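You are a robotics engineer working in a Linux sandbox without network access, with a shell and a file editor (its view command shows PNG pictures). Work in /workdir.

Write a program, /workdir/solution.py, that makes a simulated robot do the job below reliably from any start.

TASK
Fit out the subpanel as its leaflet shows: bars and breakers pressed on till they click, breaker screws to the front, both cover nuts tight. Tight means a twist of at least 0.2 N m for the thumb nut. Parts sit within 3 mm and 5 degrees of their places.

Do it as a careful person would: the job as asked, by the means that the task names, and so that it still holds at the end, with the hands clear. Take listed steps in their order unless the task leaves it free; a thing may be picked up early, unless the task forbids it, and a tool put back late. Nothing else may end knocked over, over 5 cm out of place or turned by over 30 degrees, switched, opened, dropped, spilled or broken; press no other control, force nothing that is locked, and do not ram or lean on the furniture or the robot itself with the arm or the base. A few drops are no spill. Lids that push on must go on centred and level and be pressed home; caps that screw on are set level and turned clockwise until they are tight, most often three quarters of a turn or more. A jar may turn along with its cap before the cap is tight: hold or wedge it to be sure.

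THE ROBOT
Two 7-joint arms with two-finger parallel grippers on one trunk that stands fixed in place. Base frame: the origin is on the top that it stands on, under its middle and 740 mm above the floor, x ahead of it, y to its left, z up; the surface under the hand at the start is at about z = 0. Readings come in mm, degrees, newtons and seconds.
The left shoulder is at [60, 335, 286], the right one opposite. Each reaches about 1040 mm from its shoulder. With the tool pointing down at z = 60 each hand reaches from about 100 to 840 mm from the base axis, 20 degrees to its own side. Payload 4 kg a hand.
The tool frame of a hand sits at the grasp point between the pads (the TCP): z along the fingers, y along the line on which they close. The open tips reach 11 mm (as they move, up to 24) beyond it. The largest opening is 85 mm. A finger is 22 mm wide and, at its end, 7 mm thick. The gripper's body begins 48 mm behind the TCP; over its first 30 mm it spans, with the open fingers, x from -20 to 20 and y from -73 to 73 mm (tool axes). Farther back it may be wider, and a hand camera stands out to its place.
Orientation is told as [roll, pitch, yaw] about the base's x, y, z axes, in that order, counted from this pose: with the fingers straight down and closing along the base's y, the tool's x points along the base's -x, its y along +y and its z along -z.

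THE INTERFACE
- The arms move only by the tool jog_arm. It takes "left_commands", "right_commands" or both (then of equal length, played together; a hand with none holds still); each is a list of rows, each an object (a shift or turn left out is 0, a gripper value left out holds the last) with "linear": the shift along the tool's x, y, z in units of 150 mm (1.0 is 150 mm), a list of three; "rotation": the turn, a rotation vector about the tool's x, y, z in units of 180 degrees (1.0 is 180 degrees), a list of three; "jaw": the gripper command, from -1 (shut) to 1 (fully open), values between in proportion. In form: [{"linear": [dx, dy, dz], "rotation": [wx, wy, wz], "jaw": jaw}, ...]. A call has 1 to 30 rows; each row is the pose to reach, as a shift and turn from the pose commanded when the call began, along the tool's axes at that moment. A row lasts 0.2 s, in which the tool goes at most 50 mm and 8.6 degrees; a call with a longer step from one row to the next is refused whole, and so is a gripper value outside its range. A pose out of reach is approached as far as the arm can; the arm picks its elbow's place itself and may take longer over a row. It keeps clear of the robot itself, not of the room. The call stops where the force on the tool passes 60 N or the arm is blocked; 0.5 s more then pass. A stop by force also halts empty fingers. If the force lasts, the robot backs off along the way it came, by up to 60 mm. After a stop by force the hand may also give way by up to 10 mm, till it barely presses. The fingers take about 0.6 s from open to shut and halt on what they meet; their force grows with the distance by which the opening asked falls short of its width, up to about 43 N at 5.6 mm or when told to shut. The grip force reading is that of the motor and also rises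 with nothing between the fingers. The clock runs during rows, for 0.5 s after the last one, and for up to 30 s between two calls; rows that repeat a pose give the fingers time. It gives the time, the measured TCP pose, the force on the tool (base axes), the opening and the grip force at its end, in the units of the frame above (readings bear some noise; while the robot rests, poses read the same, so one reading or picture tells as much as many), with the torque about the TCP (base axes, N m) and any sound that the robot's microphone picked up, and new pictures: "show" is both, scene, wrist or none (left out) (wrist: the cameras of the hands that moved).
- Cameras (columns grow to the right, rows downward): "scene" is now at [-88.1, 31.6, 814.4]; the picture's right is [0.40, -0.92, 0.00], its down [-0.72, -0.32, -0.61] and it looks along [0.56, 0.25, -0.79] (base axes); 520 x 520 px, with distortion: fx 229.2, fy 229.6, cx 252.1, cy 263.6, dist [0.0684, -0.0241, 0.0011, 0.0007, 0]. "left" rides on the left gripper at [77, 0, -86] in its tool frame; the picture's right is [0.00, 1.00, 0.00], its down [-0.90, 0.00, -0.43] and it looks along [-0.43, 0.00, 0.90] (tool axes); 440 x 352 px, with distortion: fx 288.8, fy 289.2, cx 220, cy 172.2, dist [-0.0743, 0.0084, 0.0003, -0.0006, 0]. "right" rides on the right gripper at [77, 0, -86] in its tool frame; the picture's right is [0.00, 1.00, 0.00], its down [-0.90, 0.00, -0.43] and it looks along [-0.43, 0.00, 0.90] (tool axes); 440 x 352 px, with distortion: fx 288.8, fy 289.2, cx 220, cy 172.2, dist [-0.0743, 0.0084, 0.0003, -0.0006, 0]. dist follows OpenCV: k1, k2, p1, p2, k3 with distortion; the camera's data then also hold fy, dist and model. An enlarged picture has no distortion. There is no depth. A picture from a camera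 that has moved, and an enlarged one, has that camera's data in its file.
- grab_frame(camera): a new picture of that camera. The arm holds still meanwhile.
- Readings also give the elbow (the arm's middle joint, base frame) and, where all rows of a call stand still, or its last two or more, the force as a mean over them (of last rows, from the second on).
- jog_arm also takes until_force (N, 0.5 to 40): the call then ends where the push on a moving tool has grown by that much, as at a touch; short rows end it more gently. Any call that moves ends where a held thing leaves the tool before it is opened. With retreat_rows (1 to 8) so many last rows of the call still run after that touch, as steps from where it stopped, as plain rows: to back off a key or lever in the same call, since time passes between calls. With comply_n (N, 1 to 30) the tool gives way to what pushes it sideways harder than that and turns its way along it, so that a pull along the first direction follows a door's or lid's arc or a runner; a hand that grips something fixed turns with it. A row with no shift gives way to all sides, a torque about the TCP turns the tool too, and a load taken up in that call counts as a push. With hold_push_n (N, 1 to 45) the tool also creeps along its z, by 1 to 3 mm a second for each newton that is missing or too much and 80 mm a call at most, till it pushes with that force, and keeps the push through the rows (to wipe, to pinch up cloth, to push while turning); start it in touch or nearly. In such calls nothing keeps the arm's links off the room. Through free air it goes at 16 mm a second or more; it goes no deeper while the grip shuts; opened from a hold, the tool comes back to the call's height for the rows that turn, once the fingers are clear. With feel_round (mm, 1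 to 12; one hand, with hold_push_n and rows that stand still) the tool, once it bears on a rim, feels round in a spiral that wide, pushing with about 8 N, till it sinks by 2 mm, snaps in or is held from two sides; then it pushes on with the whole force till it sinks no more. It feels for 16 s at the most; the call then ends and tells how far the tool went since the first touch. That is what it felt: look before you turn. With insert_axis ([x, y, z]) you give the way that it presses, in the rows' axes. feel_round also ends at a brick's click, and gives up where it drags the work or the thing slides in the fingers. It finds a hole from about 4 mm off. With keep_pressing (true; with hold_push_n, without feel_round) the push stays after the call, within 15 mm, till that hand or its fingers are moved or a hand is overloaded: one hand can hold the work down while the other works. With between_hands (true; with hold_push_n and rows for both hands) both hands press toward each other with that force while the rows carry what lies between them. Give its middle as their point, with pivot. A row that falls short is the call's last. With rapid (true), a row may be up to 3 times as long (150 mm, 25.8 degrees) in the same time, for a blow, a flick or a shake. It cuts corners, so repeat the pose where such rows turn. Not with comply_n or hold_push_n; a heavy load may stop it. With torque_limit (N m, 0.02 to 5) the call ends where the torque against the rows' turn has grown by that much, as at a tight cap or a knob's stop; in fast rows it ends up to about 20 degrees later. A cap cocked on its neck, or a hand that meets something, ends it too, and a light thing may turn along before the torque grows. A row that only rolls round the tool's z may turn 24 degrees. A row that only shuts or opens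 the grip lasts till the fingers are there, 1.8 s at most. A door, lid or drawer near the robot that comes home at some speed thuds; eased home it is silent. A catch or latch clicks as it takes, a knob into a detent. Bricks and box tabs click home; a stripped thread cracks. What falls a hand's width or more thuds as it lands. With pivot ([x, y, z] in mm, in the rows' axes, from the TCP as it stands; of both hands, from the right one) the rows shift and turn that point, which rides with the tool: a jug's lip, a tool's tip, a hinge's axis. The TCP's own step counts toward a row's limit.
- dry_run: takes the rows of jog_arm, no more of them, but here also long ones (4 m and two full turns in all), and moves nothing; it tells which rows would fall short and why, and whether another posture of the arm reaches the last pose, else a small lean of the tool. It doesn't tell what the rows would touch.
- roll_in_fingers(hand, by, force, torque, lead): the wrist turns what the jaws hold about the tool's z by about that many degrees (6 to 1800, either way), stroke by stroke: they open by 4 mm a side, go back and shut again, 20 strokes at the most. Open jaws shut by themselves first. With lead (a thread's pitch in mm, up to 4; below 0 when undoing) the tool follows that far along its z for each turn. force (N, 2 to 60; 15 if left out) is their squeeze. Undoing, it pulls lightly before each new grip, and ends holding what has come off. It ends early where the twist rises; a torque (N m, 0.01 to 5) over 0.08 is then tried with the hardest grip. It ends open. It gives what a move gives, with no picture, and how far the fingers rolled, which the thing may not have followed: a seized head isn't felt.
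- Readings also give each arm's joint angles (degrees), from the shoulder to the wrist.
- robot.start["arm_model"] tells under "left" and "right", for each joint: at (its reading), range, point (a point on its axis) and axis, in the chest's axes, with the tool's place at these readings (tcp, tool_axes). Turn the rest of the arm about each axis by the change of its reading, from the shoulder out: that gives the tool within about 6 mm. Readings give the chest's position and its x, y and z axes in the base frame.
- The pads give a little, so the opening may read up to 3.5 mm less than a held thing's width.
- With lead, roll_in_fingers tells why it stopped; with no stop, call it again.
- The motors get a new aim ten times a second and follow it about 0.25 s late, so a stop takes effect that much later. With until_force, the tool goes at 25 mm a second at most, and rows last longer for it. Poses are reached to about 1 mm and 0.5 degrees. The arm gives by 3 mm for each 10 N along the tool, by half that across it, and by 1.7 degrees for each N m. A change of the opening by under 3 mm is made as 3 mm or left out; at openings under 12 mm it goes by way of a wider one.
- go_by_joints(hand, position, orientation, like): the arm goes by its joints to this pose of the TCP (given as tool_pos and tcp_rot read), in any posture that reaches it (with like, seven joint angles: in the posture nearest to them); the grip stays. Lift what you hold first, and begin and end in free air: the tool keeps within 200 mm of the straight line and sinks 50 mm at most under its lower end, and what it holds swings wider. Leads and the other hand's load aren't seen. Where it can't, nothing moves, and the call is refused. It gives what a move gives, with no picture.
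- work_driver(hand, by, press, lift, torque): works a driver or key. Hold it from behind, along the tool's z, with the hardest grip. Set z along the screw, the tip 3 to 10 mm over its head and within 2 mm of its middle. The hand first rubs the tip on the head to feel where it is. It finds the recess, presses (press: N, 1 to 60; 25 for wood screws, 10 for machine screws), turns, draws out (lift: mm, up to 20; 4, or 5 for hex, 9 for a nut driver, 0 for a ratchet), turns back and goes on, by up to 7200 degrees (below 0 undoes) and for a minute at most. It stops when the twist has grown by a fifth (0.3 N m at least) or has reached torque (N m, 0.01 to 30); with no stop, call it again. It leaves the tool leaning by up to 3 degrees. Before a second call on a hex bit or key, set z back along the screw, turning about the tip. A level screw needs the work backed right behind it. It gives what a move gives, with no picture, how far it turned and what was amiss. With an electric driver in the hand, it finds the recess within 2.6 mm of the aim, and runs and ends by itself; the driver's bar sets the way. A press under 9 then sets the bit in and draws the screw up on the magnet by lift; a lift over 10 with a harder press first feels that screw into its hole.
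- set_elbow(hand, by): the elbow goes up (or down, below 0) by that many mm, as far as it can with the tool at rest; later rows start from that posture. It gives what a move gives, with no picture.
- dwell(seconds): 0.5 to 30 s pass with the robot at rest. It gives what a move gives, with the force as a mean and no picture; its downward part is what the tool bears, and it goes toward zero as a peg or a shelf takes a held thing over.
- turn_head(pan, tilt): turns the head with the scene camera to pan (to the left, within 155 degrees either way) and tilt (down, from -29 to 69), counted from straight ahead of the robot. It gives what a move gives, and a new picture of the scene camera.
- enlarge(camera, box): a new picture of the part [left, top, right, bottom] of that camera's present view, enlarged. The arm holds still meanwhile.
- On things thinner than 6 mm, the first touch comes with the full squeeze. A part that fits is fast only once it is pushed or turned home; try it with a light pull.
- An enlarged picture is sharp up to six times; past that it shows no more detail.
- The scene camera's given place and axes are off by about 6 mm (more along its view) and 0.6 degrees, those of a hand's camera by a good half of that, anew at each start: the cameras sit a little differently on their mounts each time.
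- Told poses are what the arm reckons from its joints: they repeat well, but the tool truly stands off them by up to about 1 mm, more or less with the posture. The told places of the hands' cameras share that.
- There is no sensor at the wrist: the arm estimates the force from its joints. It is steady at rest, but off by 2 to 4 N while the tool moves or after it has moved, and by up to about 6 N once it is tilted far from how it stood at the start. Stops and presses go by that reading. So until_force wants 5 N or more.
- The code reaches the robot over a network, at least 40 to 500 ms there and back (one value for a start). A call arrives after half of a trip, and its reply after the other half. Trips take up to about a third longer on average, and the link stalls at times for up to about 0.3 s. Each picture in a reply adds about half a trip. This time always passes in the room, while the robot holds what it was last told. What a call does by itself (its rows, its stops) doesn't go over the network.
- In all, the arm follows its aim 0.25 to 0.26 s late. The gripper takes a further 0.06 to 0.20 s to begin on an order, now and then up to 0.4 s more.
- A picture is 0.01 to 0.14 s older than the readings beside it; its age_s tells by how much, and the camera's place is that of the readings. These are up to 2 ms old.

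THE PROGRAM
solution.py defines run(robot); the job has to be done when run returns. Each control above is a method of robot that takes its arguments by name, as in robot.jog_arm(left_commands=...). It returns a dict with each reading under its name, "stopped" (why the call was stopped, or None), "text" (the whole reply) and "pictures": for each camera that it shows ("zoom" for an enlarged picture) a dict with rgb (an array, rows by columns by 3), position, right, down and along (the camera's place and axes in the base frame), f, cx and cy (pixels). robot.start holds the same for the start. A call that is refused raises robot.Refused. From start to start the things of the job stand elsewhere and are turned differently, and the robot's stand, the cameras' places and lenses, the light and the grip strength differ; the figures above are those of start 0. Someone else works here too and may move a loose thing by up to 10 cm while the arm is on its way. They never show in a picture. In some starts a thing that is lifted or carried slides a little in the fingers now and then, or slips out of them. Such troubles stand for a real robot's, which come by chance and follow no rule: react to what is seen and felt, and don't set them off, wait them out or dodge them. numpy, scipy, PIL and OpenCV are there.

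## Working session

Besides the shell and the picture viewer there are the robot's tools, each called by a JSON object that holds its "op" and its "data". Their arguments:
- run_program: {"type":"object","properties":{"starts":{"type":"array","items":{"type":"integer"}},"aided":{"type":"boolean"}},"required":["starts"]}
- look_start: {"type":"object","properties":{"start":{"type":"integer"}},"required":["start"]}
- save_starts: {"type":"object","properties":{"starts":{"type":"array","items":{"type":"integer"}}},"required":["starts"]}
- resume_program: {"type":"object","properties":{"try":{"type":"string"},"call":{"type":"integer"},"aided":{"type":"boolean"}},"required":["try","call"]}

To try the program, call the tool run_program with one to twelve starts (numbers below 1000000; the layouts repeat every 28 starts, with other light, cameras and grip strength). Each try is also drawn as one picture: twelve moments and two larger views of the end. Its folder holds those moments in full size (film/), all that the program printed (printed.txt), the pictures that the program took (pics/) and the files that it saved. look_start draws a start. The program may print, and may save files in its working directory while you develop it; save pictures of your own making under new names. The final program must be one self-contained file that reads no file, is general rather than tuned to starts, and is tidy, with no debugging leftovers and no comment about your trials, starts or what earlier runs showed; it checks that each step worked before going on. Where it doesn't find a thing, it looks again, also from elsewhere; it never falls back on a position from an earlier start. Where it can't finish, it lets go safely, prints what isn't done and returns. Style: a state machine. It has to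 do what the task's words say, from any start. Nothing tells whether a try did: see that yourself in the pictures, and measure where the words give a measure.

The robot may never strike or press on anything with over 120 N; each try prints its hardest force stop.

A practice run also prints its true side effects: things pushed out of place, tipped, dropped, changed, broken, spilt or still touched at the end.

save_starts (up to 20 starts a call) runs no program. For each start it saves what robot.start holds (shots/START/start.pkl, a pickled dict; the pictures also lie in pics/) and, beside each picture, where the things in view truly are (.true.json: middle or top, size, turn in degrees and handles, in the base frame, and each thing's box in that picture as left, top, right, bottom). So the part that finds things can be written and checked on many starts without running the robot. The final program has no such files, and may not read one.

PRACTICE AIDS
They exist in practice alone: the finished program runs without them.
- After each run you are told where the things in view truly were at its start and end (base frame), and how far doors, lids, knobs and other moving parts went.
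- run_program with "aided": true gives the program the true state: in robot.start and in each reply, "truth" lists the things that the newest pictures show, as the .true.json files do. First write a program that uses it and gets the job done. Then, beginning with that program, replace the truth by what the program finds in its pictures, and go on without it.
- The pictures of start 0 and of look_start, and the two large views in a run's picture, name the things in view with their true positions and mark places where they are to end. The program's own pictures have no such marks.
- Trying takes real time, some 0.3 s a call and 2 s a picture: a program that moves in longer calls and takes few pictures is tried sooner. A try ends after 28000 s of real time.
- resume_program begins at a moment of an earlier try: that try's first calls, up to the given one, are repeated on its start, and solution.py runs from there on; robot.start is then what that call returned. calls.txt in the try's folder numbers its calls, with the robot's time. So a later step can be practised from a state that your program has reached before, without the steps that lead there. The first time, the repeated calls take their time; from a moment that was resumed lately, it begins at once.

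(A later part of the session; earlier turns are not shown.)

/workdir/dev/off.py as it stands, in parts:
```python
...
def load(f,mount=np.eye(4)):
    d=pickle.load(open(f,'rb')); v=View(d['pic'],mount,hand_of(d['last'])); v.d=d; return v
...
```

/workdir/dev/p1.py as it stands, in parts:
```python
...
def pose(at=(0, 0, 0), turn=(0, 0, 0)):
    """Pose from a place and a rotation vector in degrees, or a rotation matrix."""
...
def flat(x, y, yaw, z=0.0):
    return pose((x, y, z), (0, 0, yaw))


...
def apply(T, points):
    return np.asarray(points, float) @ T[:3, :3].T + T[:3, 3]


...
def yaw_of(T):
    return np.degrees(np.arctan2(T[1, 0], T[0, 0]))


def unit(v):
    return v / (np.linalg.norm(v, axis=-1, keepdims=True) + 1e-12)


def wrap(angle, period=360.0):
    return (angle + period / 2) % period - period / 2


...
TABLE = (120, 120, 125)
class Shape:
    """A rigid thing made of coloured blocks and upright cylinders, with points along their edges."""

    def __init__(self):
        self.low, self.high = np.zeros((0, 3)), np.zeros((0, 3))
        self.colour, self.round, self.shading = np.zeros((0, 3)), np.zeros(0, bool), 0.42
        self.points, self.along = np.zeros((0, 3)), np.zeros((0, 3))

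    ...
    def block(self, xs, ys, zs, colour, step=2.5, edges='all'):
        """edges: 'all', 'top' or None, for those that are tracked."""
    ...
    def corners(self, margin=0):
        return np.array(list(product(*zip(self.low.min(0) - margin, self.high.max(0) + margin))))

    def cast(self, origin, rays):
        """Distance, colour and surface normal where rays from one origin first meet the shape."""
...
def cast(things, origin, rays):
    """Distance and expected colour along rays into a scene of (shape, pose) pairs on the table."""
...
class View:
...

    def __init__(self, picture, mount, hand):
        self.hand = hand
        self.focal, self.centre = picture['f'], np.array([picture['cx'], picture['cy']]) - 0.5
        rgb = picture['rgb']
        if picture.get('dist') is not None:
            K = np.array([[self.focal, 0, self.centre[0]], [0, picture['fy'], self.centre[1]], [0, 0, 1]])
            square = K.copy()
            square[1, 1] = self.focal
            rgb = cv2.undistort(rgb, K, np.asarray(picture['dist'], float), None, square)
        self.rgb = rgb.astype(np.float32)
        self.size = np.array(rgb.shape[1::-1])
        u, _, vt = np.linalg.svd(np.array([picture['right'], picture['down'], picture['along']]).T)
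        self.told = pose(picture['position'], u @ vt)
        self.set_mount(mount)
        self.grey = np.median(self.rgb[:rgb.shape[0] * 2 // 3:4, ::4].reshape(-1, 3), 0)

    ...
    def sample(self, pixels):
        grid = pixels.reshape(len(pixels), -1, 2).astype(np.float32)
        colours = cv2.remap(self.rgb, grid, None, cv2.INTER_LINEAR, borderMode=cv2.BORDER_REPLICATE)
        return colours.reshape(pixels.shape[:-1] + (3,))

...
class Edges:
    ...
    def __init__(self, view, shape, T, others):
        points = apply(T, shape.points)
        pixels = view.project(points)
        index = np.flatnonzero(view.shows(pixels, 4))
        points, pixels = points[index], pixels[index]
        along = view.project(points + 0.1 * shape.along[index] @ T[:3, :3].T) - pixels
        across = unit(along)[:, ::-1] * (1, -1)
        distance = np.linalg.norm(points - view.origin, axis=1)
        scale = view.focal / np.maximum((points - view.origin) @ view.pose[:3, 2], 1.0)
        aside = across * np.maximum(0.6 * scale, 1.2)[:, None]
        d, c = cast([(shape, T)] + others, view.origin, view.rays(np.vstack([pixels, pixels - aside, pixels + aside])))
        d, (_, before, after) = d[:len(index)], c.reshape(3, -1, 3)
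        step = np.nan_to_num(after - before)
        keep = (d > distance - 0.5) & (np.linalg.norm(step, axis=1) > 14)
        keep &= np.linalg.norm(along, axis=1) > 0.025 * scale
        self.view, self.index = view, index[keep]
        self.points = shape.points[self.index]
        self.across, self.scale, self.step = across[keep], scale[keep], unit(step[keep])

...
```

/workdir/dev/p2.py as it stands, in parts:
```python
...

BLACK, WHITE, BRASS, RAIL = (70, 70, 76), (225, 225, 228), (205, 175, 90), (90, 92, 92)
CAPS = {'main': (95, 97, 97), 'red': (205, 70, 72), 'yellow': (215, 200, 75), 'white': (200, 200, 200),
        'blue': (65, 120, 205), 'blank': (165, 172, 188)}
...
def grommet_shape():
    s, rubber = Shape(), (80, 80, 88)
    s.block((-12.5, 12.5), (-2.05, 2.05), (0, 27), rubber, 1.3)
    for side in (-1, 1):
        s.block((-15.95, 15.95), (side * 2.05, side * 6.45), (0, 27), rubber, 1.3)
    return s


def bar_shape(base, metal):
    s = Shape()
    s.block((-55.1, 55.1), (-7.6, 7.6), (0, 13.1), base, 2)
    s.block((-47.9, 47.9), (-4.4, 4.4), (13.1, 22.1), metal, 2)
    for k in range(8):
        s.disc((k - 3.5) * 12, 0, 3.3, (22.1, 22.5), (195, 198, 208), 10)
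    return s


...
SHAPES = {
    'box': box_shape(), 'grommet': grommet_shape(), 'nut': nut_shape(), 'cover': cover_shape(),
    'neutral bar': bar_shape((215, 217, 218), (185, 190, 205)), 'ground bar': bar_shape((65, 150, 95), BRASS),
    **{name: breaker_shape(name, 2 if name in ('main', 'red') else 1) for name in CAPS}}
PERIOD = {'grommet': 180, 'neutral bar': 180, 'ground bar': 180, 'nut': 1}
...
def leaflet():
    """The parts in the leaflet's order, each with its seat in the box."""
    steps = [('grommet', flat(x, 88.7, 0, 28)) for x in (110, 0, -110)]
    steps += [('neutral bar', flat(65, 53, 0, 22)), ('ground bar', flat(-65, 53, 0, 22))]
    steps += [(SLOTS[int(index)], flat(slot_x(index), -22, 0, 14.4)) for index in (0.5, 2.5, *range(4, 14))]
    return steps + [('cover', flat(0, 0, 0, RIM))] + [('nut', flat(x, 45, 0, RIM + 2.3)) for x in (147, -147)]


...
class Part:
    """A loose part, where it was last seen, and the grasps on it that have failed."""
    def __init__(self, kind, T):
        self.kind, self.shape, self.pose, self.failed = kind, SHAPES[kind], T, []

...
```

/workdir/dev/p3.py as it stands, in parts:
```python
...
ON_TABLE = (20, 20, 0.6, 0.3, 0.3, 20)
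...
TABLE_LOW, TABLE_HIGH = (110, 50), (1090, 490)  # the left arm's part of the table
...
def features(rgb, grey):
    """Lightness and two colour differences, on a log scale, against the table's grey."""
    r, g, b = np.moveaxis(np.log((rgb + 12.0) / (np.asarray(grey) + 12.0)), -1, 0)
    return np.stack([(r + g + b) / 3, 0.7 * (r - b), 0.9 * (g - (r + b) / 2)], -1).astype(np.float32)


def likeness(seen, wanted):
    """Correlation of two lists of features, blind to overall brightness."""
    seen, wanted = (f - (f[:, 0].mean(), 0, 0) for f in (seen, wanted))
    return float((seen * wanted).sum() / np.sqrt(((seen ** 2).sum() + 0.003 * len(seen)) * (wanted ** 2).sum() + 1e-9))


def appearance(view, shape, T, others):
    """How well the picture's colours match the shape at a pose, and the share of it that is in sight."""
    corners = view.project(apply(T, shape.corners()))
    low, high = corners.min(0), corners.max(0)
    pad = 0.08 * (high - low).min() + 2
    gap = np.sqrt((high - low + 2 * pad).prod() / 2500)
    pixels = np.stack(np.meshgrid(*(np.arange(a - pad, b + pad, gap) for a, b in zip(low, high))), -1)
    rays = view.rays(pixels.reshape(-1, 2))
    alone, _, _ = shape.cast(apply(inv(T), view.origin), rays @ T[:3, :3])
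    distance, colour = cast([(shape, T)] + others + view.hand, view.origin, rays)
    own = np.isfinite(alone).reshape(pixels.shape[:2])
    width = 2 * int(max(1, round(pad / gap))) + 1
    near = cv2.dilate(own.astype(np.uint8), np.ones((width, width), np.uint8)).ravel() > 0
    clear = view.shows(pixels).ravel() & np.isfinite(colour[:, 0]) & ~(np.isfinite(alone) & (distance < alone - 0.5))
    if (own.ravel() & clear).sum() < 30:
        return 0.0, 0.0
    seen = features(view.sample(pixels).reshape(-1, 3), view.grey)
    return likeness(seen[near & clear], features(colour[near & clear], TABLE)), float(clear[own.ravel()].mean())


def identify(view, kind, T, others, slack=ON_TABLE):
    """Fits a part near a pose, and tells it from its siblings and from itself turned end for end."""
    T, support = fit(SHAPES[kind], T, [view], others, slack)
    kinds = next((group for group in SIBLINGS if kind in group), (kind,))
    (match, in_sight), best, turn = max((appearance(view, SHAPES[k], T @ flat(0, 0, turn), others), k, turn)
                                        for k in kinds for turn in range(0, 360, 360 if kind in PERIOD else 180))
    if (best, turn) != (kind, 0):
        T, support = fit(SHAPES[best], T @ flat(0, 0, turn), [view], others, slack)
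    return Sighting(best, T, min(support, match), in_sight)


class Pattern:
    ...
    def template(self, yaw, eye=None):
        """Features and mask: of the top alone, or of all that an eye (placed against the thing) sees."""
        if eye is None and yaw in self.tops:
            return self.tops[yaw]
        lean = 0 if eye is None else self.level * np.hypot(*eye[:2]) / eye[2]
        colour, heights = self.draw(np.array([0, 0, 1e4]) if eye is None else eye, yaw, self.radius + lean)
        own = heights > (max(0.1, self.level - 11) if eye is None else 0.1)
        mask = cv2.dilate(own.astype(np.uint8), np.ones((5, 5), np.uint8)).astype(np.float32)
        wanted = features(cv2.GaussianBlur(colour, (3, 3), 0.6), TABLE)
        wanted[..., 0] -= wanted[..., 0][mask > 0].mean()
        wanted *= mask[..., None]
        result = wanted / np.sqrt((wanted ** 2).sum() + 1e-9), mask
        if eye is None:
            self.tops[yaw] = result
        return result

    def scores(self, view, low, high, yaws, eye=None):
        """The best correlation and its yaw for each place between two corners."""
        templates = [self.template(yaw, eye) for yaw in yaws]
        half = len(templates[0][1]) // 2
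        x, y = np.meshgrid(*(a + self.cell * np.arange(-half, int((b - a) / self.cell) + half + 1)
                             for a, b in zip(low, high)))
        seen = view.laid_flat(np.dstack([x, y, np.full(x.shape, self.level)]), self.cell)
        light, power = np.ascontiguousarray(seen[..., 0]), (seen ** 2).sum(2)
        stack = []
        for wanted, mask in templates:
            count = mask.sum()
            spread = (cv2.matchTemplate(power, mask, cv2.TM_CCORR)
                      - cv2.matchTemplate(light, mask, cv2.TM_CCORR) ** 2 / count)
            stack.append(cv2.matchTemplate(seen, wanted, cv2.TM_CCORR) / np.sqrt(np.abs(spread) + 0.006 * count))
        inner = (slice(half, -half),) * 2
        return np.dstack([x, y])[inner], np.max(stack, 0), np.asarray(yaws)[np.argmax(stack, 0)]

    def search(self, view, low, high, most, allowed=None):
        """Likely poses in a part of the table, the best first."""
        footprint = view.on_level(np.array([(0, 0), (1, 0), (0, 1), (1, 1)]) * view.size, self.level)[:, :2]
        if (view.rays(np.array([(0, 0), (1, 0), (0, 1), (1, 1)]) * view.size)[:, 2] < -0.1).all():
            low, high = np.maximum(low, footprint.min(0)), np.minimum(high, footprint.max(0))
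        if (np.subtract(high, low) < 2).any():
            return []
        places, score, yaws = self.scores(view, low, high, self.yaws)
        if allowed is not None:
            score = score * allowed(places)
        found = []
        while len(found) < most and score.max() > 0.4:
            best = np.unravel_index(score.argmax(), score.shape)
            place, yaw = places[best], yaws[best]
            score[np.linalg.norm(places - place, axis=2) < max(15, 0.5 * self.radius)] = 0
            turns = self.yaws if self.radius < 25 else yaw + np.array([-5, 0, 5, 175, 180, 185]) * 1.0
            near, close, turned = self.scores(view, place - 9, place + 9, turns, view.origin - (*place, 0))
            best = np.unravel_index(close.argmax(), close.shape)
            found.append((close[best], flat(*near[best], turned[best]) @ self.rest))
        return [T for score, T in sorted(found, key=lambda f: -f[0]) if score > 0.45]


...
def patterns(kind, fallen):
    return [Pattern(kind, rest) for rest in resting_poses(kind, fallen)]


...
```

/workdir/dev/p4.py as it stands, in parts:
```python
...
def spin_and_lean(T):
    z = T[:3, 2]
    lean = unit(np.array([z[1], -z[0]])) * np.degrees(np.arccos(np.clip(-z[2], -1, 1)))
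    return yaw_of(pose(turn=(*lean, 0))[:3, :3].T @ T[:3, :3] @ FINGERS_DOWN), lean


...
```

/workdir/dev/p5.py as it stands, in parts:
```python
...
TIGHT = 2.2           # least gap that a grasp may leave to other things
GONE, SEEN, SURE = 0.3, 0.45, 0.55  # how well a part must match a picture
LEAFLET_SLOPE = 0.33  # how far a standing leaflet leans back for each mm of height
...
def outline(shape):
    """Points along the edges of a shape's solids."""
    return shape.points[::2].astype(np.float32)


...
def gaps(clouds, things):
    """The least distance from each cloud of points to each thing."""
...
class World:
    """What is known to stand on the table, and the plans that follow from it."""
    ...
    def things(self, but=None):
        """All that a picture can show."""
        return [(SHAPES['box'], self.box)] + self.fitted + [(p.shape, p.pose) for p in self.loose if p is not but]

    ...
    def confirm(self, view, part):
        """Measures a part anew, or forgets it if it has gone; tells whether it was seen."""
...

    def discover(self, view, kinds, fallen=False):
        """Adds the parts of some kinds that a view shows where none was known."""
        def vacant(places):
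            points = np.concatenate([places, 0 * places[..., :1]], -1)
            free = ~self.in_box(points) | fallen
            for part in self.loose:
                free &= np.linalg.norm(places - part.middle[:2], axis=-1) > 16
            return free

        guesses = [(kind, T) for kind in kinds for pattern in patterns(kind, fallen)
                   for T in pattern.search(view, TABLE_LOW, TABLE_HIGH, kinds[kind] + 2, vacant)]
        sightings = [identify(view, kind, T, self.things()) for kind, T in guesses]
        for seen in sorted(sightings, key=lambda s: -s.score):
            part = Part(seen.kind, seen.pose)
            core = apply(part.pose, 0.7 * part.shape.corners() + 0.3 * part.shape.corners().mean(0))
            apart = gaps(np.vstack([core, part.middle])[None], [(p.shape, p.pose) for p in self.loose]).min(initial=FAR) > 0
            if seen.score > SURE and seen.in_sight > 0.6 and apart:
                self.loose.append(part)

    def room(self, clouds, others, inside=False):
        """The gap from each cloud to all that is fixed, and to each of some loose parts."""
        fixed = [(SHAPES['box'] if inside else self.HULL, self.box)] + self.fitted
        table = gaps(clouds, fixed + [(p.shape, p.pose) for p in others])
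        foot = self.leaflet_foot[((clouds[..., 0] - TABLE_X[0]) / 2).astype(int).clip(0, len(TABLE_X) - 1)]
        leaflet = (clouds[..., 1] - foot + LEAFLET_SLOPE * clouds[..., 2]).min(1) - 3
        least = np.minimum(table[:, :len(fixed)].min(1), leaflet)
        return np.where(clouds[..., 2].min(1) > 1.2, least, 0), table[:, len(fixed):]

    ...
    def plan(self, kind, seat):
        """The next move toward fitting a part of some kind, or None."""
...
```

View /workdir/tmp/m.png

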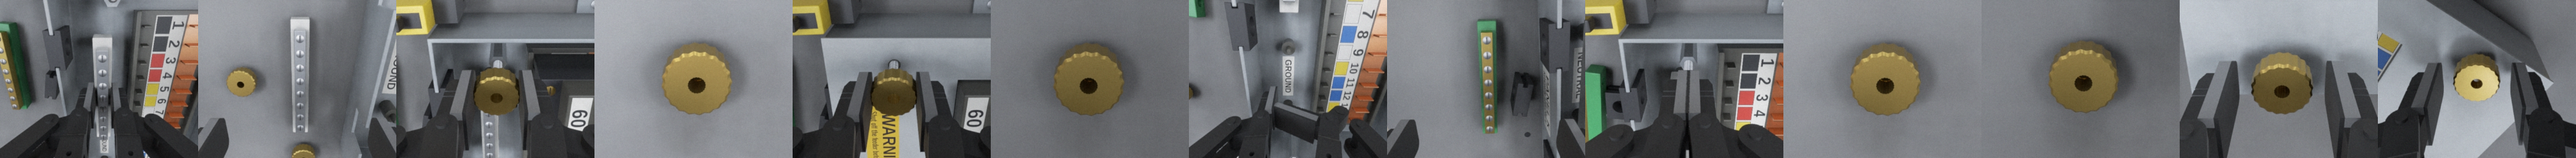

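```bash
cd /workdir/dev; python - <<'EOF'
def sub(f,*pairs):
    s=open(f).read()
    for a,b in pairs:
        assert s.count(a)==1,(f,a,s.count(a))
        s=s.replace(a,b)
    open(f,'w').write(s)
sub('p1.py',
('''    def __init__(self):
        self.low, self.high = np.zeros((0, 3)), np.zeros((0, 3))
        self.colour, self.round, self.shading = np.zeros((0, 3)), np.zeros(0, bool), 0.42
''','''    def __init__(self, shading=0.45, matt=1.0):
        """shading: how much darker its sides look; matt: how far its lightness can be trusted beside its hue."""
        self.shading, self.weights = shading, np.array([matt, 1, 1], np.float32)
        self.low, self.high = np.zeros((0, 3)), np.zeros((0, 3))
        self.colour, self.round = np.zeros((0, 3)), np.zeros(0, bool)
'''),
('''        step = np.nan_to_num(after - before)
''','''        step = np.nan_to_num(after - before)
        step -= (1 - shape.weights[0]) * step.mean(1, keepdims=True)
'''),
('''    def __init__(self, picture, mount, hand):''','''    def __init__(self, picture, mount, hand, grey=None):'''),
('''        self.grey = np.median(self.rgb[:rgb.shape[0] * 2 // 3:4, ::4].reshape(-1, 3), 0)''',
'''        self.grey = np.median(self.rgb[:rgb.shape[0] * 2 // 3:4, ::4].reshape(-1, 3), 0) if grey is None else grey'''))
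sub('p2.py',
('(70, 70, 76), (225, 225, 228), (205, 175, 90)','(78, 78, 84), (225, 225, 228), (190, 165, 95)'),
("'white': (200, 200, 200)","'white': (215, 215, 218)"),
('''    s, rubber = Shape(), (80, 80, 88)''','''    s, rubber = Shape(0.55), (82, 82, 89)'''),
('''def bar_shape(base, metal):
    s = Shape()''','''def bar_shape(base, metal, matt):
    s = Shape(0.5, matt)'''),
('(22.1, 22.5), (195, 198, 208), 10)','(22.1, 22.5), (186, 187, 194), 10)'),
('''    s = Shape()
    s.shading = 0.04
''','''    s = Shape(0.04, 0.15)
'''),
("bar_shape((215, 217, 218), (185, 190, 205))","bar_shape((188, 189, 192), (190, 191, 200), 1.0)"),
("bar_shape((65, 150, 95), BRASS)","bar_shape((70, 130, 88), BRASS, 0.4)"))
sub('p3.py',
('''    seen = features(view.sample(pixels).reshape(-1, 3), view.grey)
    return likeness(seen[near & clear], features(colour[near & clear], TABLE)), float(clear[own.ravel()].mean())''',
'''    seen = features(view.sample(pixels).reshape(-1, 3)[near & clear], view.grey)
    wanted = features(colour[near & clear], TABLE)
    return likeness(seen * shape.weights, wanted * shape.weights), float(clear[own.ravel()].mean())'''),
('(3, 3), 0.6), TABLE)\n','(3, 3), 0.6), TABLE) * self.shape.weights\n'),
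('np.full(x.shape, self.level)]), self.cell)\n','np.full(x.shape, self.level)]), self.cell) * self.shape.weights\n'),
('''    def search(self, view, low, high, most, allowed=None):
        """Likely poses in a part of the table, the best first."""''','''    def search(self, view, low, high, most, known=()):
        """Likely poses in a part of the table, the best first, where no known thing is in the way."""'''),
('''        if allowed is not None:
            score = score * allowed(places)
''','''        likely = score > 0.4
        tops = np.c_[places[likely], np.full(likely.sum(), self.level)] - view.origin
        score[likely] *= cast(known, view.origin, unit(tops))[0] > np.linalg.norm(tops, axis=1) + 0.6 * self.level
'''))
s=open('p5.py').read()
a=s.index('    def discover('); b=s.index('    def room(')
s=s[:a]+'''    def discover(self, view, wanted, fallen=False):
        """Adds the parts that a view shows where none was known; wanted counts them by kind."""
        for kind in sorted(wanted, key=lambda k: -np.ptp(SHAPES[k].corners(), axis=0).prod()):
            guesses = [T for pattern in patterns(kind, fallen)
                       for T in pattern.search(view, TABLE_LOW, TABLE_HIGH, wanted[kind] + 2, self.things())]
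            for seen in sorted((identify(view, kind, T, self.things()) for T in guesses), key=lambda s: -s.score):
                part = Part(seen.kind, seen.pose)
                core = 0.7 * apply(part.pose, outline(part.shape)) + 0.3 * part.middle
                if seen.score > SURE and seen.in_sight > 0.85 and gaps(core[None], self.things()).min() > 0:
                    self.loose.append(part)

'''+s[b:]
open('p5.py','w').write(s)
EOF
cat > sub.py <<'EOF'
def sub(f,*pairs):
    s=open(f).read()
    for a,b in pairs:
        assert s.count(a)==1,(f,a,s.count(a))
        s=s.replace(a,b)
    open(f,'w').write(s)
EOF
cat > t10.py <<'EOF'
from off import *
from collections import defaultdict
cal=pickle.load(open('../tmp/cal.pkl','rb')); ref=pickle.load(open('../tmp/ref.pkl','rb'))
need=Counter(k for k,_ in leaflet()); good=defaultdict(list); bad=defaultdict(list)
_id=identify
def identify(view,kind,T,others,slack=ON_TABLE):
    r=_id(view,kind,T,others,slack)
    k,R=min(parts,key=lambda p:np.hypot(*(p[1]-r.pose)[:2,3])); e=np.hypot(*(R-r.pose)[:2,3])
    ok=k==r.kind and e<4 and abs(wrap(yaw_of(R)-yaw_of(r.pose),PERIOD.get(k,360)))<7
    if r.in_sight>0.85: (good if ok else bad)[r.kind].append((round(r.score,2),s,tuple(int(x) for x in r.pose[:2,3]),k if e<30 else ''))
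    return r
for s in map(int,sys.argv[1:]):
    d=f'../runs/007_start{s}/'; m,box=cal[s]; parts=ref[s][1]
    w=World(box); t=time.time()
    for n in ('s3','s2','s1','s0'):
        v=load(d+n+'.pkl',m)
        for p in list(w.loose): w.confirm(v,p)
        w.discover(v,need-Counter(p.kind for p in w.loose))
    print(s,'time',round(time.time()-t,1),'missing',[(k,T[:2,3].round()) for k,T in parts if not any(p.kind==k and np.hypot(*(p.pose-T)[:2,3])<4 for p in w.loose)],
      'false',[(p.kind,p.pose[:2,3].round()) for p in w.loose if not any(p.kind==k and np.hypot(*(p.pose-T)[:2,3])<4 for k,T in parts)])
for k in need: print(k,'good',[g[0] for g in sorted(good[k])[:8]],np.median([g[0] for g in good[k]]),'bad',sorted(bad[k])[::-1][:3])
EOF
python t10.py 0 2 6 11 13 18 19
```

```text
0 time 15.6 missing [('grommet', array([610., 326.])), ('grommet', array([610., 439.])), ('neutral bar', array([467., 355.])), ('main', array([736., 127.]))] false []
2 time 15.6 missing [('grommet', array([551., 409.])), ('neutral bar', array([488., 328.])), ('white', array([1021.,  228.])), ('blue', array([1011.,  135.]))] false []
6 time 14.5 missing [('grommet', array([482., 421.])), ('neutral bar', array([428., 364.])), ('blue', array([1006.,  268.]))] false []
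11 time 16.2 missing [('grommet', array([644., 334.])), ('neutral bar', array([497., 320.])), ('white', array([1017.,  230.]))] false [('neutral bar', array([497., 324.]))]
13 time 12.8 missing [('neutral bar', array([478., 360.])), ('white', array([1012.,  242.])), ('nut', array([487., 422.]))] false [('nut', array([471., 419.]))]
18 time 11.9 missing [('grommet', array([508., 423.])), ('neutral bar', array([390., 323.]))] false []
19 time 14.8 missing [('white', array([1014.,  242.])), ('yellow', array([1010.,  391.]))] false []
grommet good [] nan bad []
neutral bar good [] nan bad []
ground bar good [] nan bad []
main good [] nan bad []
red good [] nan bad []
yellow good [] nan bad []
white good [] nan bad []
blue good [] nan bad []
blank good [] nan bad []
cover good [] nan bad []
nut good [] nan bad []
numpy/_core/fromnumeric.py:3860: RuntimeWarning: Mean of empty slice.
  return _methods._mean(a, axis=axis, dtype=dtype,
numpy/_core/_methods.py:144: RuntimeWarning: invalid value encountered in scalar divide
  ret = ret.dtype.type(ret / rcount)
```

```bash
cd /workdir/dev; sed -i 's/^for s in map(int,sys.argv\[1:\]):/import off; off.identify=identify\nfor s in map(int,sys.argv[1:]):/' t10.py; sed -i 's/    if r.in_sight>0.85: (good/    if 1: (good/; s/append((round(r.score,2),s,/append((round(r.score,2),round(r.in_sight,2),s,/; s/\[g\[0\] for g in sorted(good\[k\])\[:8\]\]/[g[:3] for g in sorted(good[k])[:6]]/' t10.py; python t10.py 0 2 6 11 13 18 19 | tail -11
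```

```text
grommet good [(0.59, 0.98, 19), (0.61, 1.0, 18), (0.77, 1.0, 11), (0.77, 1.0, 13), (0.78, 0.89, 19), (0.78, 0.98, 6)] 0.83 bad [(0.69, 0.39, 19, (857, 375), ''), (0.66, 0.6, 11, (631, 321), 'grommet'), (0.6, 0.46, 2, (715, 289), '')]
neutral bar good [(0.43, 0.98, 2), (0.43, 1.0, 0), (0.43, 1.0, 6), (0.45, 0.84, 19), (0.45, 0.99, 18), (0.48, 1.0, 13)] 0.45 bad [(0.56, 1.0, 11, (497, 324), 'neutral bar'), (0.46, 1.0, 11, (514, 326), 'neutral bar'), (0.44, 0.7, 6, (443, 364), 'neutral bar')]
ground bar good [(0.52, 1.0, 18), (0.56, 0.87, 6), (0.56, 1.0, 19), (0.57, 1.0, 2), (0.58, 0.98, 13), (0.58, 1.0, 18)] 0.64 bad [(0.61, 1.0, 0, (633, 370), 'ground bar'), (0.56, 1.0, 11, (612, 371), 'ground bar'), (0.48, 0.8, 18, (599, 339), 'ground bar')]
main good [(0.5, 0.77, 6), (0.6, 0.84, 0), (0.66, 1.0, 6), (0.7, 0.89, 2), (0.71, 1.0, 19), (0.74, 1.0, 11)] 0.705 bad [(0.34, 1.0, 6, (735, 282), 'main'), (0.32, 0.99, 19, (787, 167), 'main'), (0.3, 0.94, 18, (794, 167), 'main')]
red good [(0.64, 1.0, 6), (0.69, 1.0, 19), (0.7, 1.0, 0), (0.7, 1.0, 18), (0.72, 1.0, 2), (0.72, 1.0, 11)] 0.7 bad [(0.23, 0.82, 11, (676, 189), ''), (0.22, 0.86, 13, (673, 188), ''), (0.17, 0.73, 0, (673, 188), '')]
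yellow good [(0.67, 1.0, 11), (0.68, 1.0, 0), (0.68, 1.0, 19), (0.7, 1.0, 2), (0.7, 1.0, 6), (0.7, 1.0, 19)] 0.76 bad [(0.38, 1.0, 2, (923, 271), 'yellow'), (0.34, 1.0, 19, (916, 283), 'yellow'), (0.31, 1.0, 11, (826, 193), 'yellow')]
white good [(0.68, 1.0, 6), (0.7, 1.0, 18), (0.74, 1.0, 11), (0.76, 1.0, 19), (0.78, 1.0, 13), (0.79, 1.0, 2)] 0.785 bad [(0.41, 0.95, 2, (518, 309), ''), (0.17, 1.0, 2, (825, 275), 'blank'), (0.13, 0.71, 19, (510, 88), '')]
blue good [(0.62, 1.0, 19), (0.65, 1.0, 19), (0.66, 1.0, 6), (0.69, 1.0, 0), (0.73, 0.88, 13), (0.73, 1.0, 18)] 0.8 bad [(0.43, 1.0, 6, (950, 164), 'blue'), (0.38, 1.0, 2, (954, 104), 'blue'), (0.37, 0.91, 2, (999, 155), 'blue')]
blank good [(0.66, 1.0, 13), (0.66, 1.0, 19), (0.7, 1.0, 11), (0.71, 1.0, 2), (0.72, 1.0, 0), (0.74, 1.0, 18)] 0.71 bad [(0.52, 0.91, 6, (800, 229), 'blue'), (0.47, 1.0, 11, (904, 408), 'white'), (0.4, 1.0, 2, (921, 367), 'white')]
cover good [(0.84, 0.5, 11), (0.85, 0.96, 0), (0.85, 0.97, 19), (0.85, 0.98, 13), (0.86, 0.99, 11), (0.87, 1.0, 2)] 0.855 bad []
nut good [(0.52, 0.84, 11), (0.59, 0.99, 0), (0.6, 1.0, 19), (0.63, 1.0, 0), (0.64, 0.71, 11), (0.66, 1.0, 0)] 0.72 bad [(0.71, 1.0, 13, (470, 419), 'nut'), (0.63, 0.89, 13, (470, 419), 'nut'), (0.37, 0.71, 19, (1031, 392), 'yellow')]
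```

```bash
cd /workdir/dev; python - <<'EOF'
from sub import sub
sub('p3.py',
('''        likely = score > 0.4
''','''        likely = score > 0.2
'''),
('while len(found) < most and score.max() > 0.4:','while len(found) < most * (4 if self.radius < 25 else 1) and score.max() > 0.2:'),
('''        return [T for score, T in sorted(found, key=lambda f: -f[0]) if score > 0.45]''',
'''        return sorted((f for f in found if f[0] > 0.4), key=lambda f: -f[0])[:most]'''),
('''Likely poses in a part of the table, the best first, where''','''Likely poses in a part of the table, each with its score, where'''),
('min(support, match), in_sight)','float(np.sqrt(support * max(match, 0))), in_sight)'))
sub('p5.py',
('''            guesses = [T for pattern in patterns(kind, fallen)
                       for T in pattern.search(view, TABLE_LOW, TABLE_HIGH, wanted[kind] + 2, self.things())]
            for seen in sorted((identify(view, kind, T, self.things()) for T in guesses), key=lambda s: -s.score):
''','''            guesses = [guess for pattern in patterns(kind, fallen)
                       for guess in pattern.search(view, TABLE_LOW, TABLE_HIGH, wanted[kind] + 2, self.things())]
            for _, T in sorted(guesses, key=lambda guess: -guess[0]):
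                seen = identify(view, kind, T, self.things())
'''))
sub('p2.py',('''    s.block((-47.9, 47.9), (-4.4, 4.4), (13.1, 22.1), metal, 2)''','''    s.block((-47.9, 47.9), (-4.4, 4.4), (13.1, 22.1), metal, 1.5, 'top')'''))
import pickle
exec(open('off.py').read())
ref=pickle.load(open('../tmp/ref.pkl','rb'))
ref[13][1][-1]=('nut',flat(470.5,419,0)); ref[11][1].append(('yellow',flat(1010,400,0)))
pickle.dump(ref,open('../tmp/ref.pkl','wb'))
EOF
python t10.py 0 2 6 11 13 18 19
```

```text
0 time 20.7 missing [('grommet', array([610., 326.])), ('grommet', array([610., 439.])), ('main', array([736., 127.]))] false []
2 time 20.8 missing [('grommet', array([551., 409.])), ('neutral bar', array([488., 328.])), ('white', array([1021.,  228.])), ('blue', array([1011.,  135.]))] false [('grommet', array([486., 316.]))]
6 time 19.0 missing [('grommet', array([482., 421.])), ('blue', array([1006.,  268.]))] false [('grommet', array([996., 286.]))]
11 time 23.1 missing [('grommet', array([644., 334.])), ('neutral bar', array([497., 320.])), ('white', array([1017.,  230.])), ('yellow', array([1010.,  400.]))] false [('neutral bar', array([497., 324.]))]
13 time 18.7 missing [('white', array([1012.,  242.]))] false []
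18 time 15.6 missing [] false []
19 time 19.6 missing [('white', array([1014.,  242.])), ('yellow', array([1010.,  391.]))] false []
grommet good [(0.62, 0.98, 19), (0.66, 1.0, 18), (0.8, 1.0, 2), (0.81, 0.98, 6), (0.82, 1.0, 6), (0.82, 1.0, 6)] 0.85 bad [(0.94, 0.47, 18, (966, 160), 'white'), (0.94, 0.39, 11, (899, 412), 'white'), (0.94, 0.34, 13, (907, 376), 'white')]
neutral bar good [(0.49, 0.98, 2), (0.56, 0.99, 18), (0.57, 0.84, 19), (0.59, 1.0, 6), (0.6, 1.0, 0), (0.63, 1.0, 19)] 0.595 bad [(0.64, 0.65, 0, (638, 370), 'ground bar'), (0.6, 1.0, 11, (497, 324), 'neutral bar'), (0.56, 0.96, 13, (459, 362), 'neutral bar')]
ground bar good [(0.6, 0.98, 13), (0.64, 0.99, 13), (0.65, 1.0, 18), (0.65, 1.0, 18), (0.66, 1.0, 6), (0.69, 1.0, 19)] 0.72 bad [(0.63, 0.96, 11, (610, 371), 'ground bar'), (0.61, 0.92, 11, (562, 371), 'ground bar'), (0.58, 0.93, 2, (642, 347), 'ground bar')]
main good [(0.59, 0.77, 6), (0.68, 0.84, 0), (0.72, 1.0, 6), (0.76, 0.89, 2), (0.78, 1.0, 19), (0.79, 1.0, 11)] 0.77 bad [(0.52, 0.78, 6, (734, 281), 'main'), (0.51, 0.86, 18, (794, 167), 'main'), (0.51, 0.81, 19, (787, 167), 'main')]
red good [(0.68, 1.0, 6), (0.7, 1.0, 0), (0.72, 1.0, 19), (0.73, 1.0, 11), (0.73, 1.0, 18), (0.75, 1.0, 2)] 0.73 bad [(0.36, 0.74, 2, (678, 189), ''), (0.35, 0.74, 18, (677, 189), ''), (0.34, 0.86, 13, (673, 188), '')]
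yellow good [(0.72, 1.0, 11), (0.73, 1.0, 19), (0.74, 1.0, 0), (0.75, 1.0, 2), (0.75, 1.0, 6), (0.76, 1.0, 6)] 0.79 bad [(0.42, 0.87, 2, (821, 184), 'yellow'), (0.39, 0.92, 0, (824, 145), 'yellow'), (0.34, 0.81, 11, (825, 190), 'yellow')]
white good [(0.74, 1.0, 6), (0.77, 1.0, 18), (0.78, 1.0, 19), (0.8, 1.0, 11), (0.83, 1.0, 0), (0.83, 1.0, 2)] 0.83 bad [(0.42, 0.94, 2, (519, 309), ''), (0.35, 1.0, 6, (437, 260), ''), (0.27, 1.0, 2, (825, 275), 'blank')]
blue good [(0.67, 1.0, 19), (0.71, 1.0, 6), (0.73, 1.0, 19), (0.75, 0.88, 13), (0.75, 1.0, 0), (0.77, 1.0, 18)] 0.84 bad [(0.61, 0.77, 6, (950, 163), 'blue'), (0.53, 0.79, 11, (891, 171), 'blue'), (0.48, 0.94, 13, (890, 155), 'blue')]
blank good [(0.71, 1.0, 19), (0.76, 1.0, 11), (0.76, 1.0, 13), (0.77, 1.0, 0), (0.78, 1.0, 2), (0.8, 1.0, 18)] 0.77 bad [(0.63, 0.91, 6, (800, 229), 'blue'), (0.63, 0.82, 11, (902, 411), 'white'), (0.6, 0.85, 2, (923, 271), 'yellow')]
cover good [(0.89, 0.97, 19), (0.9, 0.96, 0), (0.9, 0.97, 6), (0.91, 0.5, 11), (0.92, 0.98, 13), (0.92, 0.99, 11)] 0.915 bad []
nut good [(0.69, 0.84, 11), (0.69, 0.99, 0), (0.72, 1.0, 19), (0.74, 1.0, 0), (0.74, 1.0, 0), (0.74, 1.0, 0)] 0.8 bad [(0.67, 0.07, 13, (836, 119), 'yellow'), (0.65, 0.07, 13, (837, 120), 'yellow'), (0.61, 0.07, 2, (819, 137), 'yellow')]
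```

```bash
cd /workdir/dev; cat > t11.py <<'EOF'
from off import *
cal=pickle.load(open('../tmp/cal.pkl','rb')); ref=pickle.load(open('../tmp/ref.pkl','rb'))
P=patterns('grommet',False)[0]; print(P.level,P.cell,P.radius)
for s in (0,2,6,11,18,19):
    box,parts,_=ref[s]
    for n in ('s2','s1'):
        v=load(f'../runs/007_start{s}/{n}.pkl',cal[s][0])
        for k,T in parts:
            oth=[(SHAPES['box'],box)]+[(SHAPES[a],b) for a,b in parts if b is not T]
            if k!='grommet' or appearance(v,SHAPES[k],T,oth)[1]<0.8: continue
            c=T[:2,3]
            pl,sc,y=P.scores(v,c-30,c+30,P.yaws); b=np.unravel_index(sc.argmax(),sc.shape)
            pl2,sc2,y2=P.scores(v,c-9,c+9,P.yaws,v.origin-(*c,0)); b2=np.unravel_index(sc2.argmax(),sc2.shape)
            print(s,n,c,'stage1',round(sc[b],2),pl[b]-c,'stage2',round(sc2[b2],2),pl2[b2]-c)
EOF
python t11.py
```

```text
27.0 1.5 17.20479584302005
0 s2 [610. 326.] stage1 0.76 [ -1.5 -13.5] stage2 0.58 [-1.5 -7.5]
0 s2 [665. 412.] stage1 0.74 [ -3.  -13.5] stage2 0.89 [-1.5 -1.5]
0 s2 [610. 439.] stage1 0.69 [  4.5 -13.5] stage2 0.73 [ 0.  -1.5]
0 s1 [610. 326.] stage1 0.76 [-16.5 -12. ] stage2 0.69 [-4.5 -4.5]
0 s1 [610. 439.] stage1 0.63 [-21. -12.] stage2 0.89 [-1.5 -1.5]
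2 s2 [774. 348.] stage1 0.57 [-16.5 -10.5] stage2 0.84 [ 0.  -1.5]
2 s2 [621. 425.] stage1 0.76 [  1.5 -12. ] stage2 0.87 [ 1.5 -1.5]
2 s1 [621. 425.] stage1 0.65 [-19.5  -9. ] stage2 0.83 [ 1.5 -1.5]
2 s1 [551. 409.] stage1 0.59 [-15.  -13.5] stage2 0.85 [ 0.  -1.5]
6 s2 [686. 392.] stage1 0.74 [ -4.5 -12. ] stage2 0.81 [ 0.  -1.5]
6 s2 [612. 408.] stage1 0.76 [  1.5 -12. ] stage2 0.85 [-1.5 -1.5]
6 s2 [482. 421.] stage1 0.76 [  9.  -10.5] stage2 0.77 [-1.5 -1.5]
6 s1 [612. 408.] stage1 0.63 [-21.  -10.5] stage2 0.87 [-1.5 -1.5]
6 s1 [482. 421.] stage1 0.61 [ -4.5 -12. ] stage2 0.82 [ 0.  -1.5]
11 s2 [644. 334.] stage1 0.73 [ -3.  -13.5] stage2 0.51 [ 0. -9.]
11 s2 [494. 361.] stage1 0.62 [12. -6.] stage2 0.87 [0. 0.]
11 s1 [494. 361.] stage1 0.64 [ -4.5 -12. ] stage2 0.79 [0. 0.]
11 s1 [513. 419.] stage1 0.75 [ -4.5 -12. ] stage2 0.85 [0. 0.]
18 s2 [673. 434.] stage1 0.61 [ -3. -12.] stage2 0.88 [-1.5  0. ]
18 s2 [671. 349.] stage1 0.58 [ -1.5 -13.5] stage2 0.65 [-1.5  0. ]
18 s1 [508. 423.] stage1 0.57 [ -7.5 -13.5] stage2 0.83 [-1.5 -1.5]
19 s2 [688. 431.] stage1 0.82 [ -3.  -13.5] stage2 0.87 [ 0.  -1.5]
19 s2 [633. 314.] stage1 0.68 [ 0.  -1.5] stage2 0.68 [0.  1.5]
19 s2 [603. 406.] stage1 0.73 [  1.5 -13.5] stage2 0.82 [ 0.  -1.5]
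19 s1 [603. 406.] stage1 0.68 [-10.5 -12. ] stage2 0.88 [ 0.  -1.5]
```

```bash
cd /workdir/dev; python - <<'EOF'
from sub import sub
sub('p3.py',
('''        likely = score > 0.2
''','''        likely = score > 0.35
'''),
('''        found = []
        while len(found) < most * (4 if self.radius < 25 else 1) and score.max() > 0.2:''','''        found, small = [], self.radius < 25
        while len(found) < most + 4 * small and score.max() > 0.35:'''),
('max(15, 0.5 * self.radius)] = 0','max(20, 0.5 * self.radius)] = 0'),
('''            turns = self.yaws if self.radius < 25 else yaw + np.array([-5, 0, 5, 175, 180, 185]) * 1.0
            near, close, turned = self.scores(view, place - 9, place + 9, turns, view.origin - (*place, 0))''',
'''            turns, reach = (self.yaws, 24) if small else (yaw + np.array([-5.0, 0, 5, 175, 180, 185]), 15)
            near, close, turned = self.scores(view, place - reach, place + reach, turns, view.origin - (*place, 0))'''))
sub('p5.py',('GONE, SEEN, SURE = 0.3, 0.45, 0.55','GONE, SEEN, SURE = 0.35, 0.48, 0.58'))
EOF
python t10.py 0 2 6 11 13 18 19 | head -7
```

```text
0 time 17.2 missing [('grommet', array([610., 326.])), ('main', array([736., 127.]))] false []
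2 time 18.5 missing [('neutral bar', array([488., 328.])), ('white', array([1021.,  228.])), ('blue', array([1011.,  135.]))] false []
6 time 16.0 missing [('blue', array([1006.,  268.]))] false []
11 time 19.4 missing [('grommet', array([644., 334.])), ('neutral bar', array([497., 320.])), ('white', array([1017.,  230.])), ('yellow', array([1010.,  400.]))] false [('neutral bar', array([497., 324.]))]
13 time 16.7 missing [('white', array([1012.,  242.]))] false []
18 time 13.9 missing [('neutral bar', array([390., 323.]))] false []
19 time 16.8 missing [('white', array([1014.,  242.])), ('yellow', array([1010.,  391.]))] false []
```

```bash
cd /workdir/dev; cat > t12.py <<'EOF'
from off import *
ref=pickle.load(open('../tmp/ref.pkl','rb'))
def desc(m):
    T=m.part.pose@m.grasp; s,l=spin_and_lean(T); s2,l2=spin_and_lean(m.goal@m.grasp)
    return f'{m.purpose:8} {m.part.kind:11} at {m.part.pose[:2,3].round()} yaw {yaw_of(m.part.pose):4.0f} w{m.width:.0f}/{m.opening:.0f} spin {s:4.0f} lean {l.round()} tcp {m.grasp[:3,3].round()} -> {m.goal[:2,3].round()} yaw {yaw_of(m.goal):4.0f} spin {s2:4.0f}'
def simulate(box,parts,foot,verbose):
    w=World(box); w.leaflet_foot=foot; w.loose=[Part(k,T) for k,T in parts]; n=0; worst=0
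    for kind,seat in leaflet():
        for _ in range(8):
            t=time.time(); m=w.plan(kind,seat); t=time.time()-t; worst=max(worst,t); n+=1
            if m is None: print('   NO PLAN',kind,[p.pose[:2,3].round() for p in w.loose if p.kind==kind]); return
            if verbose or m.purpose!='fit': print(f'  {t:4.1f}s',desc(m))
            if m.purpose=='fit': w.loose.remove(m.part); w.fitted.append((m.part.shape,m.goal)); break
            m.part.pose=m.goal
        else: print('   LOOP',kind); return
    print('   moves',n,'worst',round(worst,1))
if __name__=='__main__':
  for s in map(int,sys.argv[2:]):
    print(s); simulate(*ref[s],int(sys.argv[1]))
EOF
python t12.py 1 0
```

```text
0
   0.5s fit      grommet     at [610. 439.] yaw   11 w13/27 spin   11 lean [ 0. -0.] tcp [ 0.  0. 35.] -> [659. 303.] yaw   -0 spin   -0
   0.4s fit      grommet     at [665. 412.] yaw   -2 w13/27 spin   -2 lean [ 0. -0.] tcp [ 0.  0. 35.] -> [549. 303.] yaw   -0 spin   -0
   0.7s set down grommet     at [610. 326.] yaw  -14 w32/46 spin -104 lean [-15.   4.] tcp [ 0. 14. 28.] -> [619. 421.] yaw   -0 spin  -90
   0.3s fit      grommet     at [619. 421.] yaw   -0 w13/27 spin   -0 lean [-0.  0.] tcp [ 0.  0. 35.] -> [439. 303.] yaw   -0 spin   -0
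   0.2s fit      neutral bar at [467. 355.] yaw    4 w15/23 spin    4 lean [-1. 10.] tcp [ 3.  0. 28.] -> [614. 267.] yaw   -0 spin   -0
   0.2s fit      ground bar  at [622. 373.] yaw   -5 w15/29 spin   -5 lean [ 0. -0.] tcp [ 0.  0. 27.] -> [484. 267.] yaw   -0 spin   -0
   0.2s fit      main        at [736. 127.] yaw    3 w44/58 spin    3 lean [ 0. -5.] tcp [-1.  0. 66.] -> [663. 192.] yaw   -0 spin   -0
   0.2s fit      red         at [835. 385.] yaw   14 w44/58 spin   14 lean [  5. -19.] tcp [-4.  0. 68.] -> [625. 192.] yaw   -0 spin   -0
   0.3s fit      yellow      at [824. 123.] yaw  -17 w44/58 spin  -17 lean [ -6. -19.] tcp [-10.   0.  68.] -> [596. 192.] yaw   -0 spin   -0
   0.1s fit      yellow      at [912. 273.] yaw  -25 w44/58 spin  -25 lean [-13. -27.] tcp [-12.   0.  68.] -> [577. 192.] yaw   -0 spin   -0
   0.3s fit      white       at [907. 392.] yaw    9 w44/58 spin    9 lean [  5. -30.] tcp [-12.   0.  68.] -> [558. 192.] yaw   -0 spin   -0
   0.3s fit      blue        at [799. 250.] yaw    6 w44/58 spin    6 lean [  1. -10.] tcp [-6.  0. 67.] -> [539. 192.] yaw   -0 spin   -0
   0.3s set down white       at [978. 160.] yaw   -4 w44/58 spin   -4 lean [ -3. -50.] tcp [-8.  0. 66.] -> [691. 367.] yaw   -0 spin   -0
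   0.1s fit      white       at [691. 367.] yaw   -0 w44/58 spin   -0 lean [-0.  0.] tcp [-4.  0. 65.] -> [520. 192.] yaw   -0 spin   -0
   0.4s set down yellow      at [727. 325.] yaw    2 w44/58 spin    2 lean [ 0. -0.] tcp [ 6.  0. 65.] -> [727. 367.] yaw   -0 spin   -0
   0.1s fit      yellow      at [727. 367.] yaw   -0 w44/58 spin   -0 lean [-0.  0.] tcp [-4.  0. 65.] -> [501. 192.] yaw   -0 spin   -0
   0.3s set down blue        at [923. 104.] yaw  -31 w44/58 spin  -31 lean [-21. -34.] tcp [-8.  0. 67.] -> [727. 367.] yaw   -0 spin   -0
   0.1s fit      blue        at [727. 367.] yaw   -0 w44/58 spin   -0 lean [-0.  0.] tcp [-4.  0. 65.] -> [482. 192.] yaw   -0 spin   -0
   0.3s set down blue        at [979. 265.] yaw  -28 w44/58 spin  -28 lean [-26. -49.] tcp [-9.  0. 65.] -> [727. 367.] yaw   -0 spin   -0
   0.1s fit      blue        at [727. 367.] yaw   -0 w44/58 spin   -0 lean [-0.  0.] tcp [-4.  0. 65.] -> [463. 192.] yaw   -0 spin   -0
   0.3s set down yellow      at [983. 388.] yaw   16 w44/58 spin   16 lean [ 14. -48.] tcp [-8.  0. 66.] -> [727. 367.] yaw   -0 spin   -0
   0.1s fit      yellow      at [727. 367.] yaw   -0 w44/58 spin   -0 lean [-0.  0.] tcp [-4.  0. 65.] -> [444. 192.] yaw   -0 spin   -0
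   0.3s fit      blank       at [848. 286.] yaw   -8 w44/58 spin   -8 lean [ -3. -20.] tcp [-10.   0.  68.] -> [425. 192.] yaw   -0 spin   -0
   0.2s fit      cover       at [249. 231.] yaw   88 w22/36 spin   88 lean [25. -1.] tcp [-6. 28. 38.] -> [549. 214.] yaw   -0 spin   -0
   0.2s fit      nut         at [377. 344.] yaw    1 w26/40 spin  -29 lean [ 0. -0.] tcp [ 0.  0. 26.] -> [696. 259.] yaw   30 spin   -0
   0.1s fit      nut         at [462. 406.] yaw   -1 w26/40 spin   -1 lean [-0. -0.] tcp [ 0.  0. 26.] -> [402. 260.] yaw   -0 spin   -0
   moves 26 worst 0.7
```

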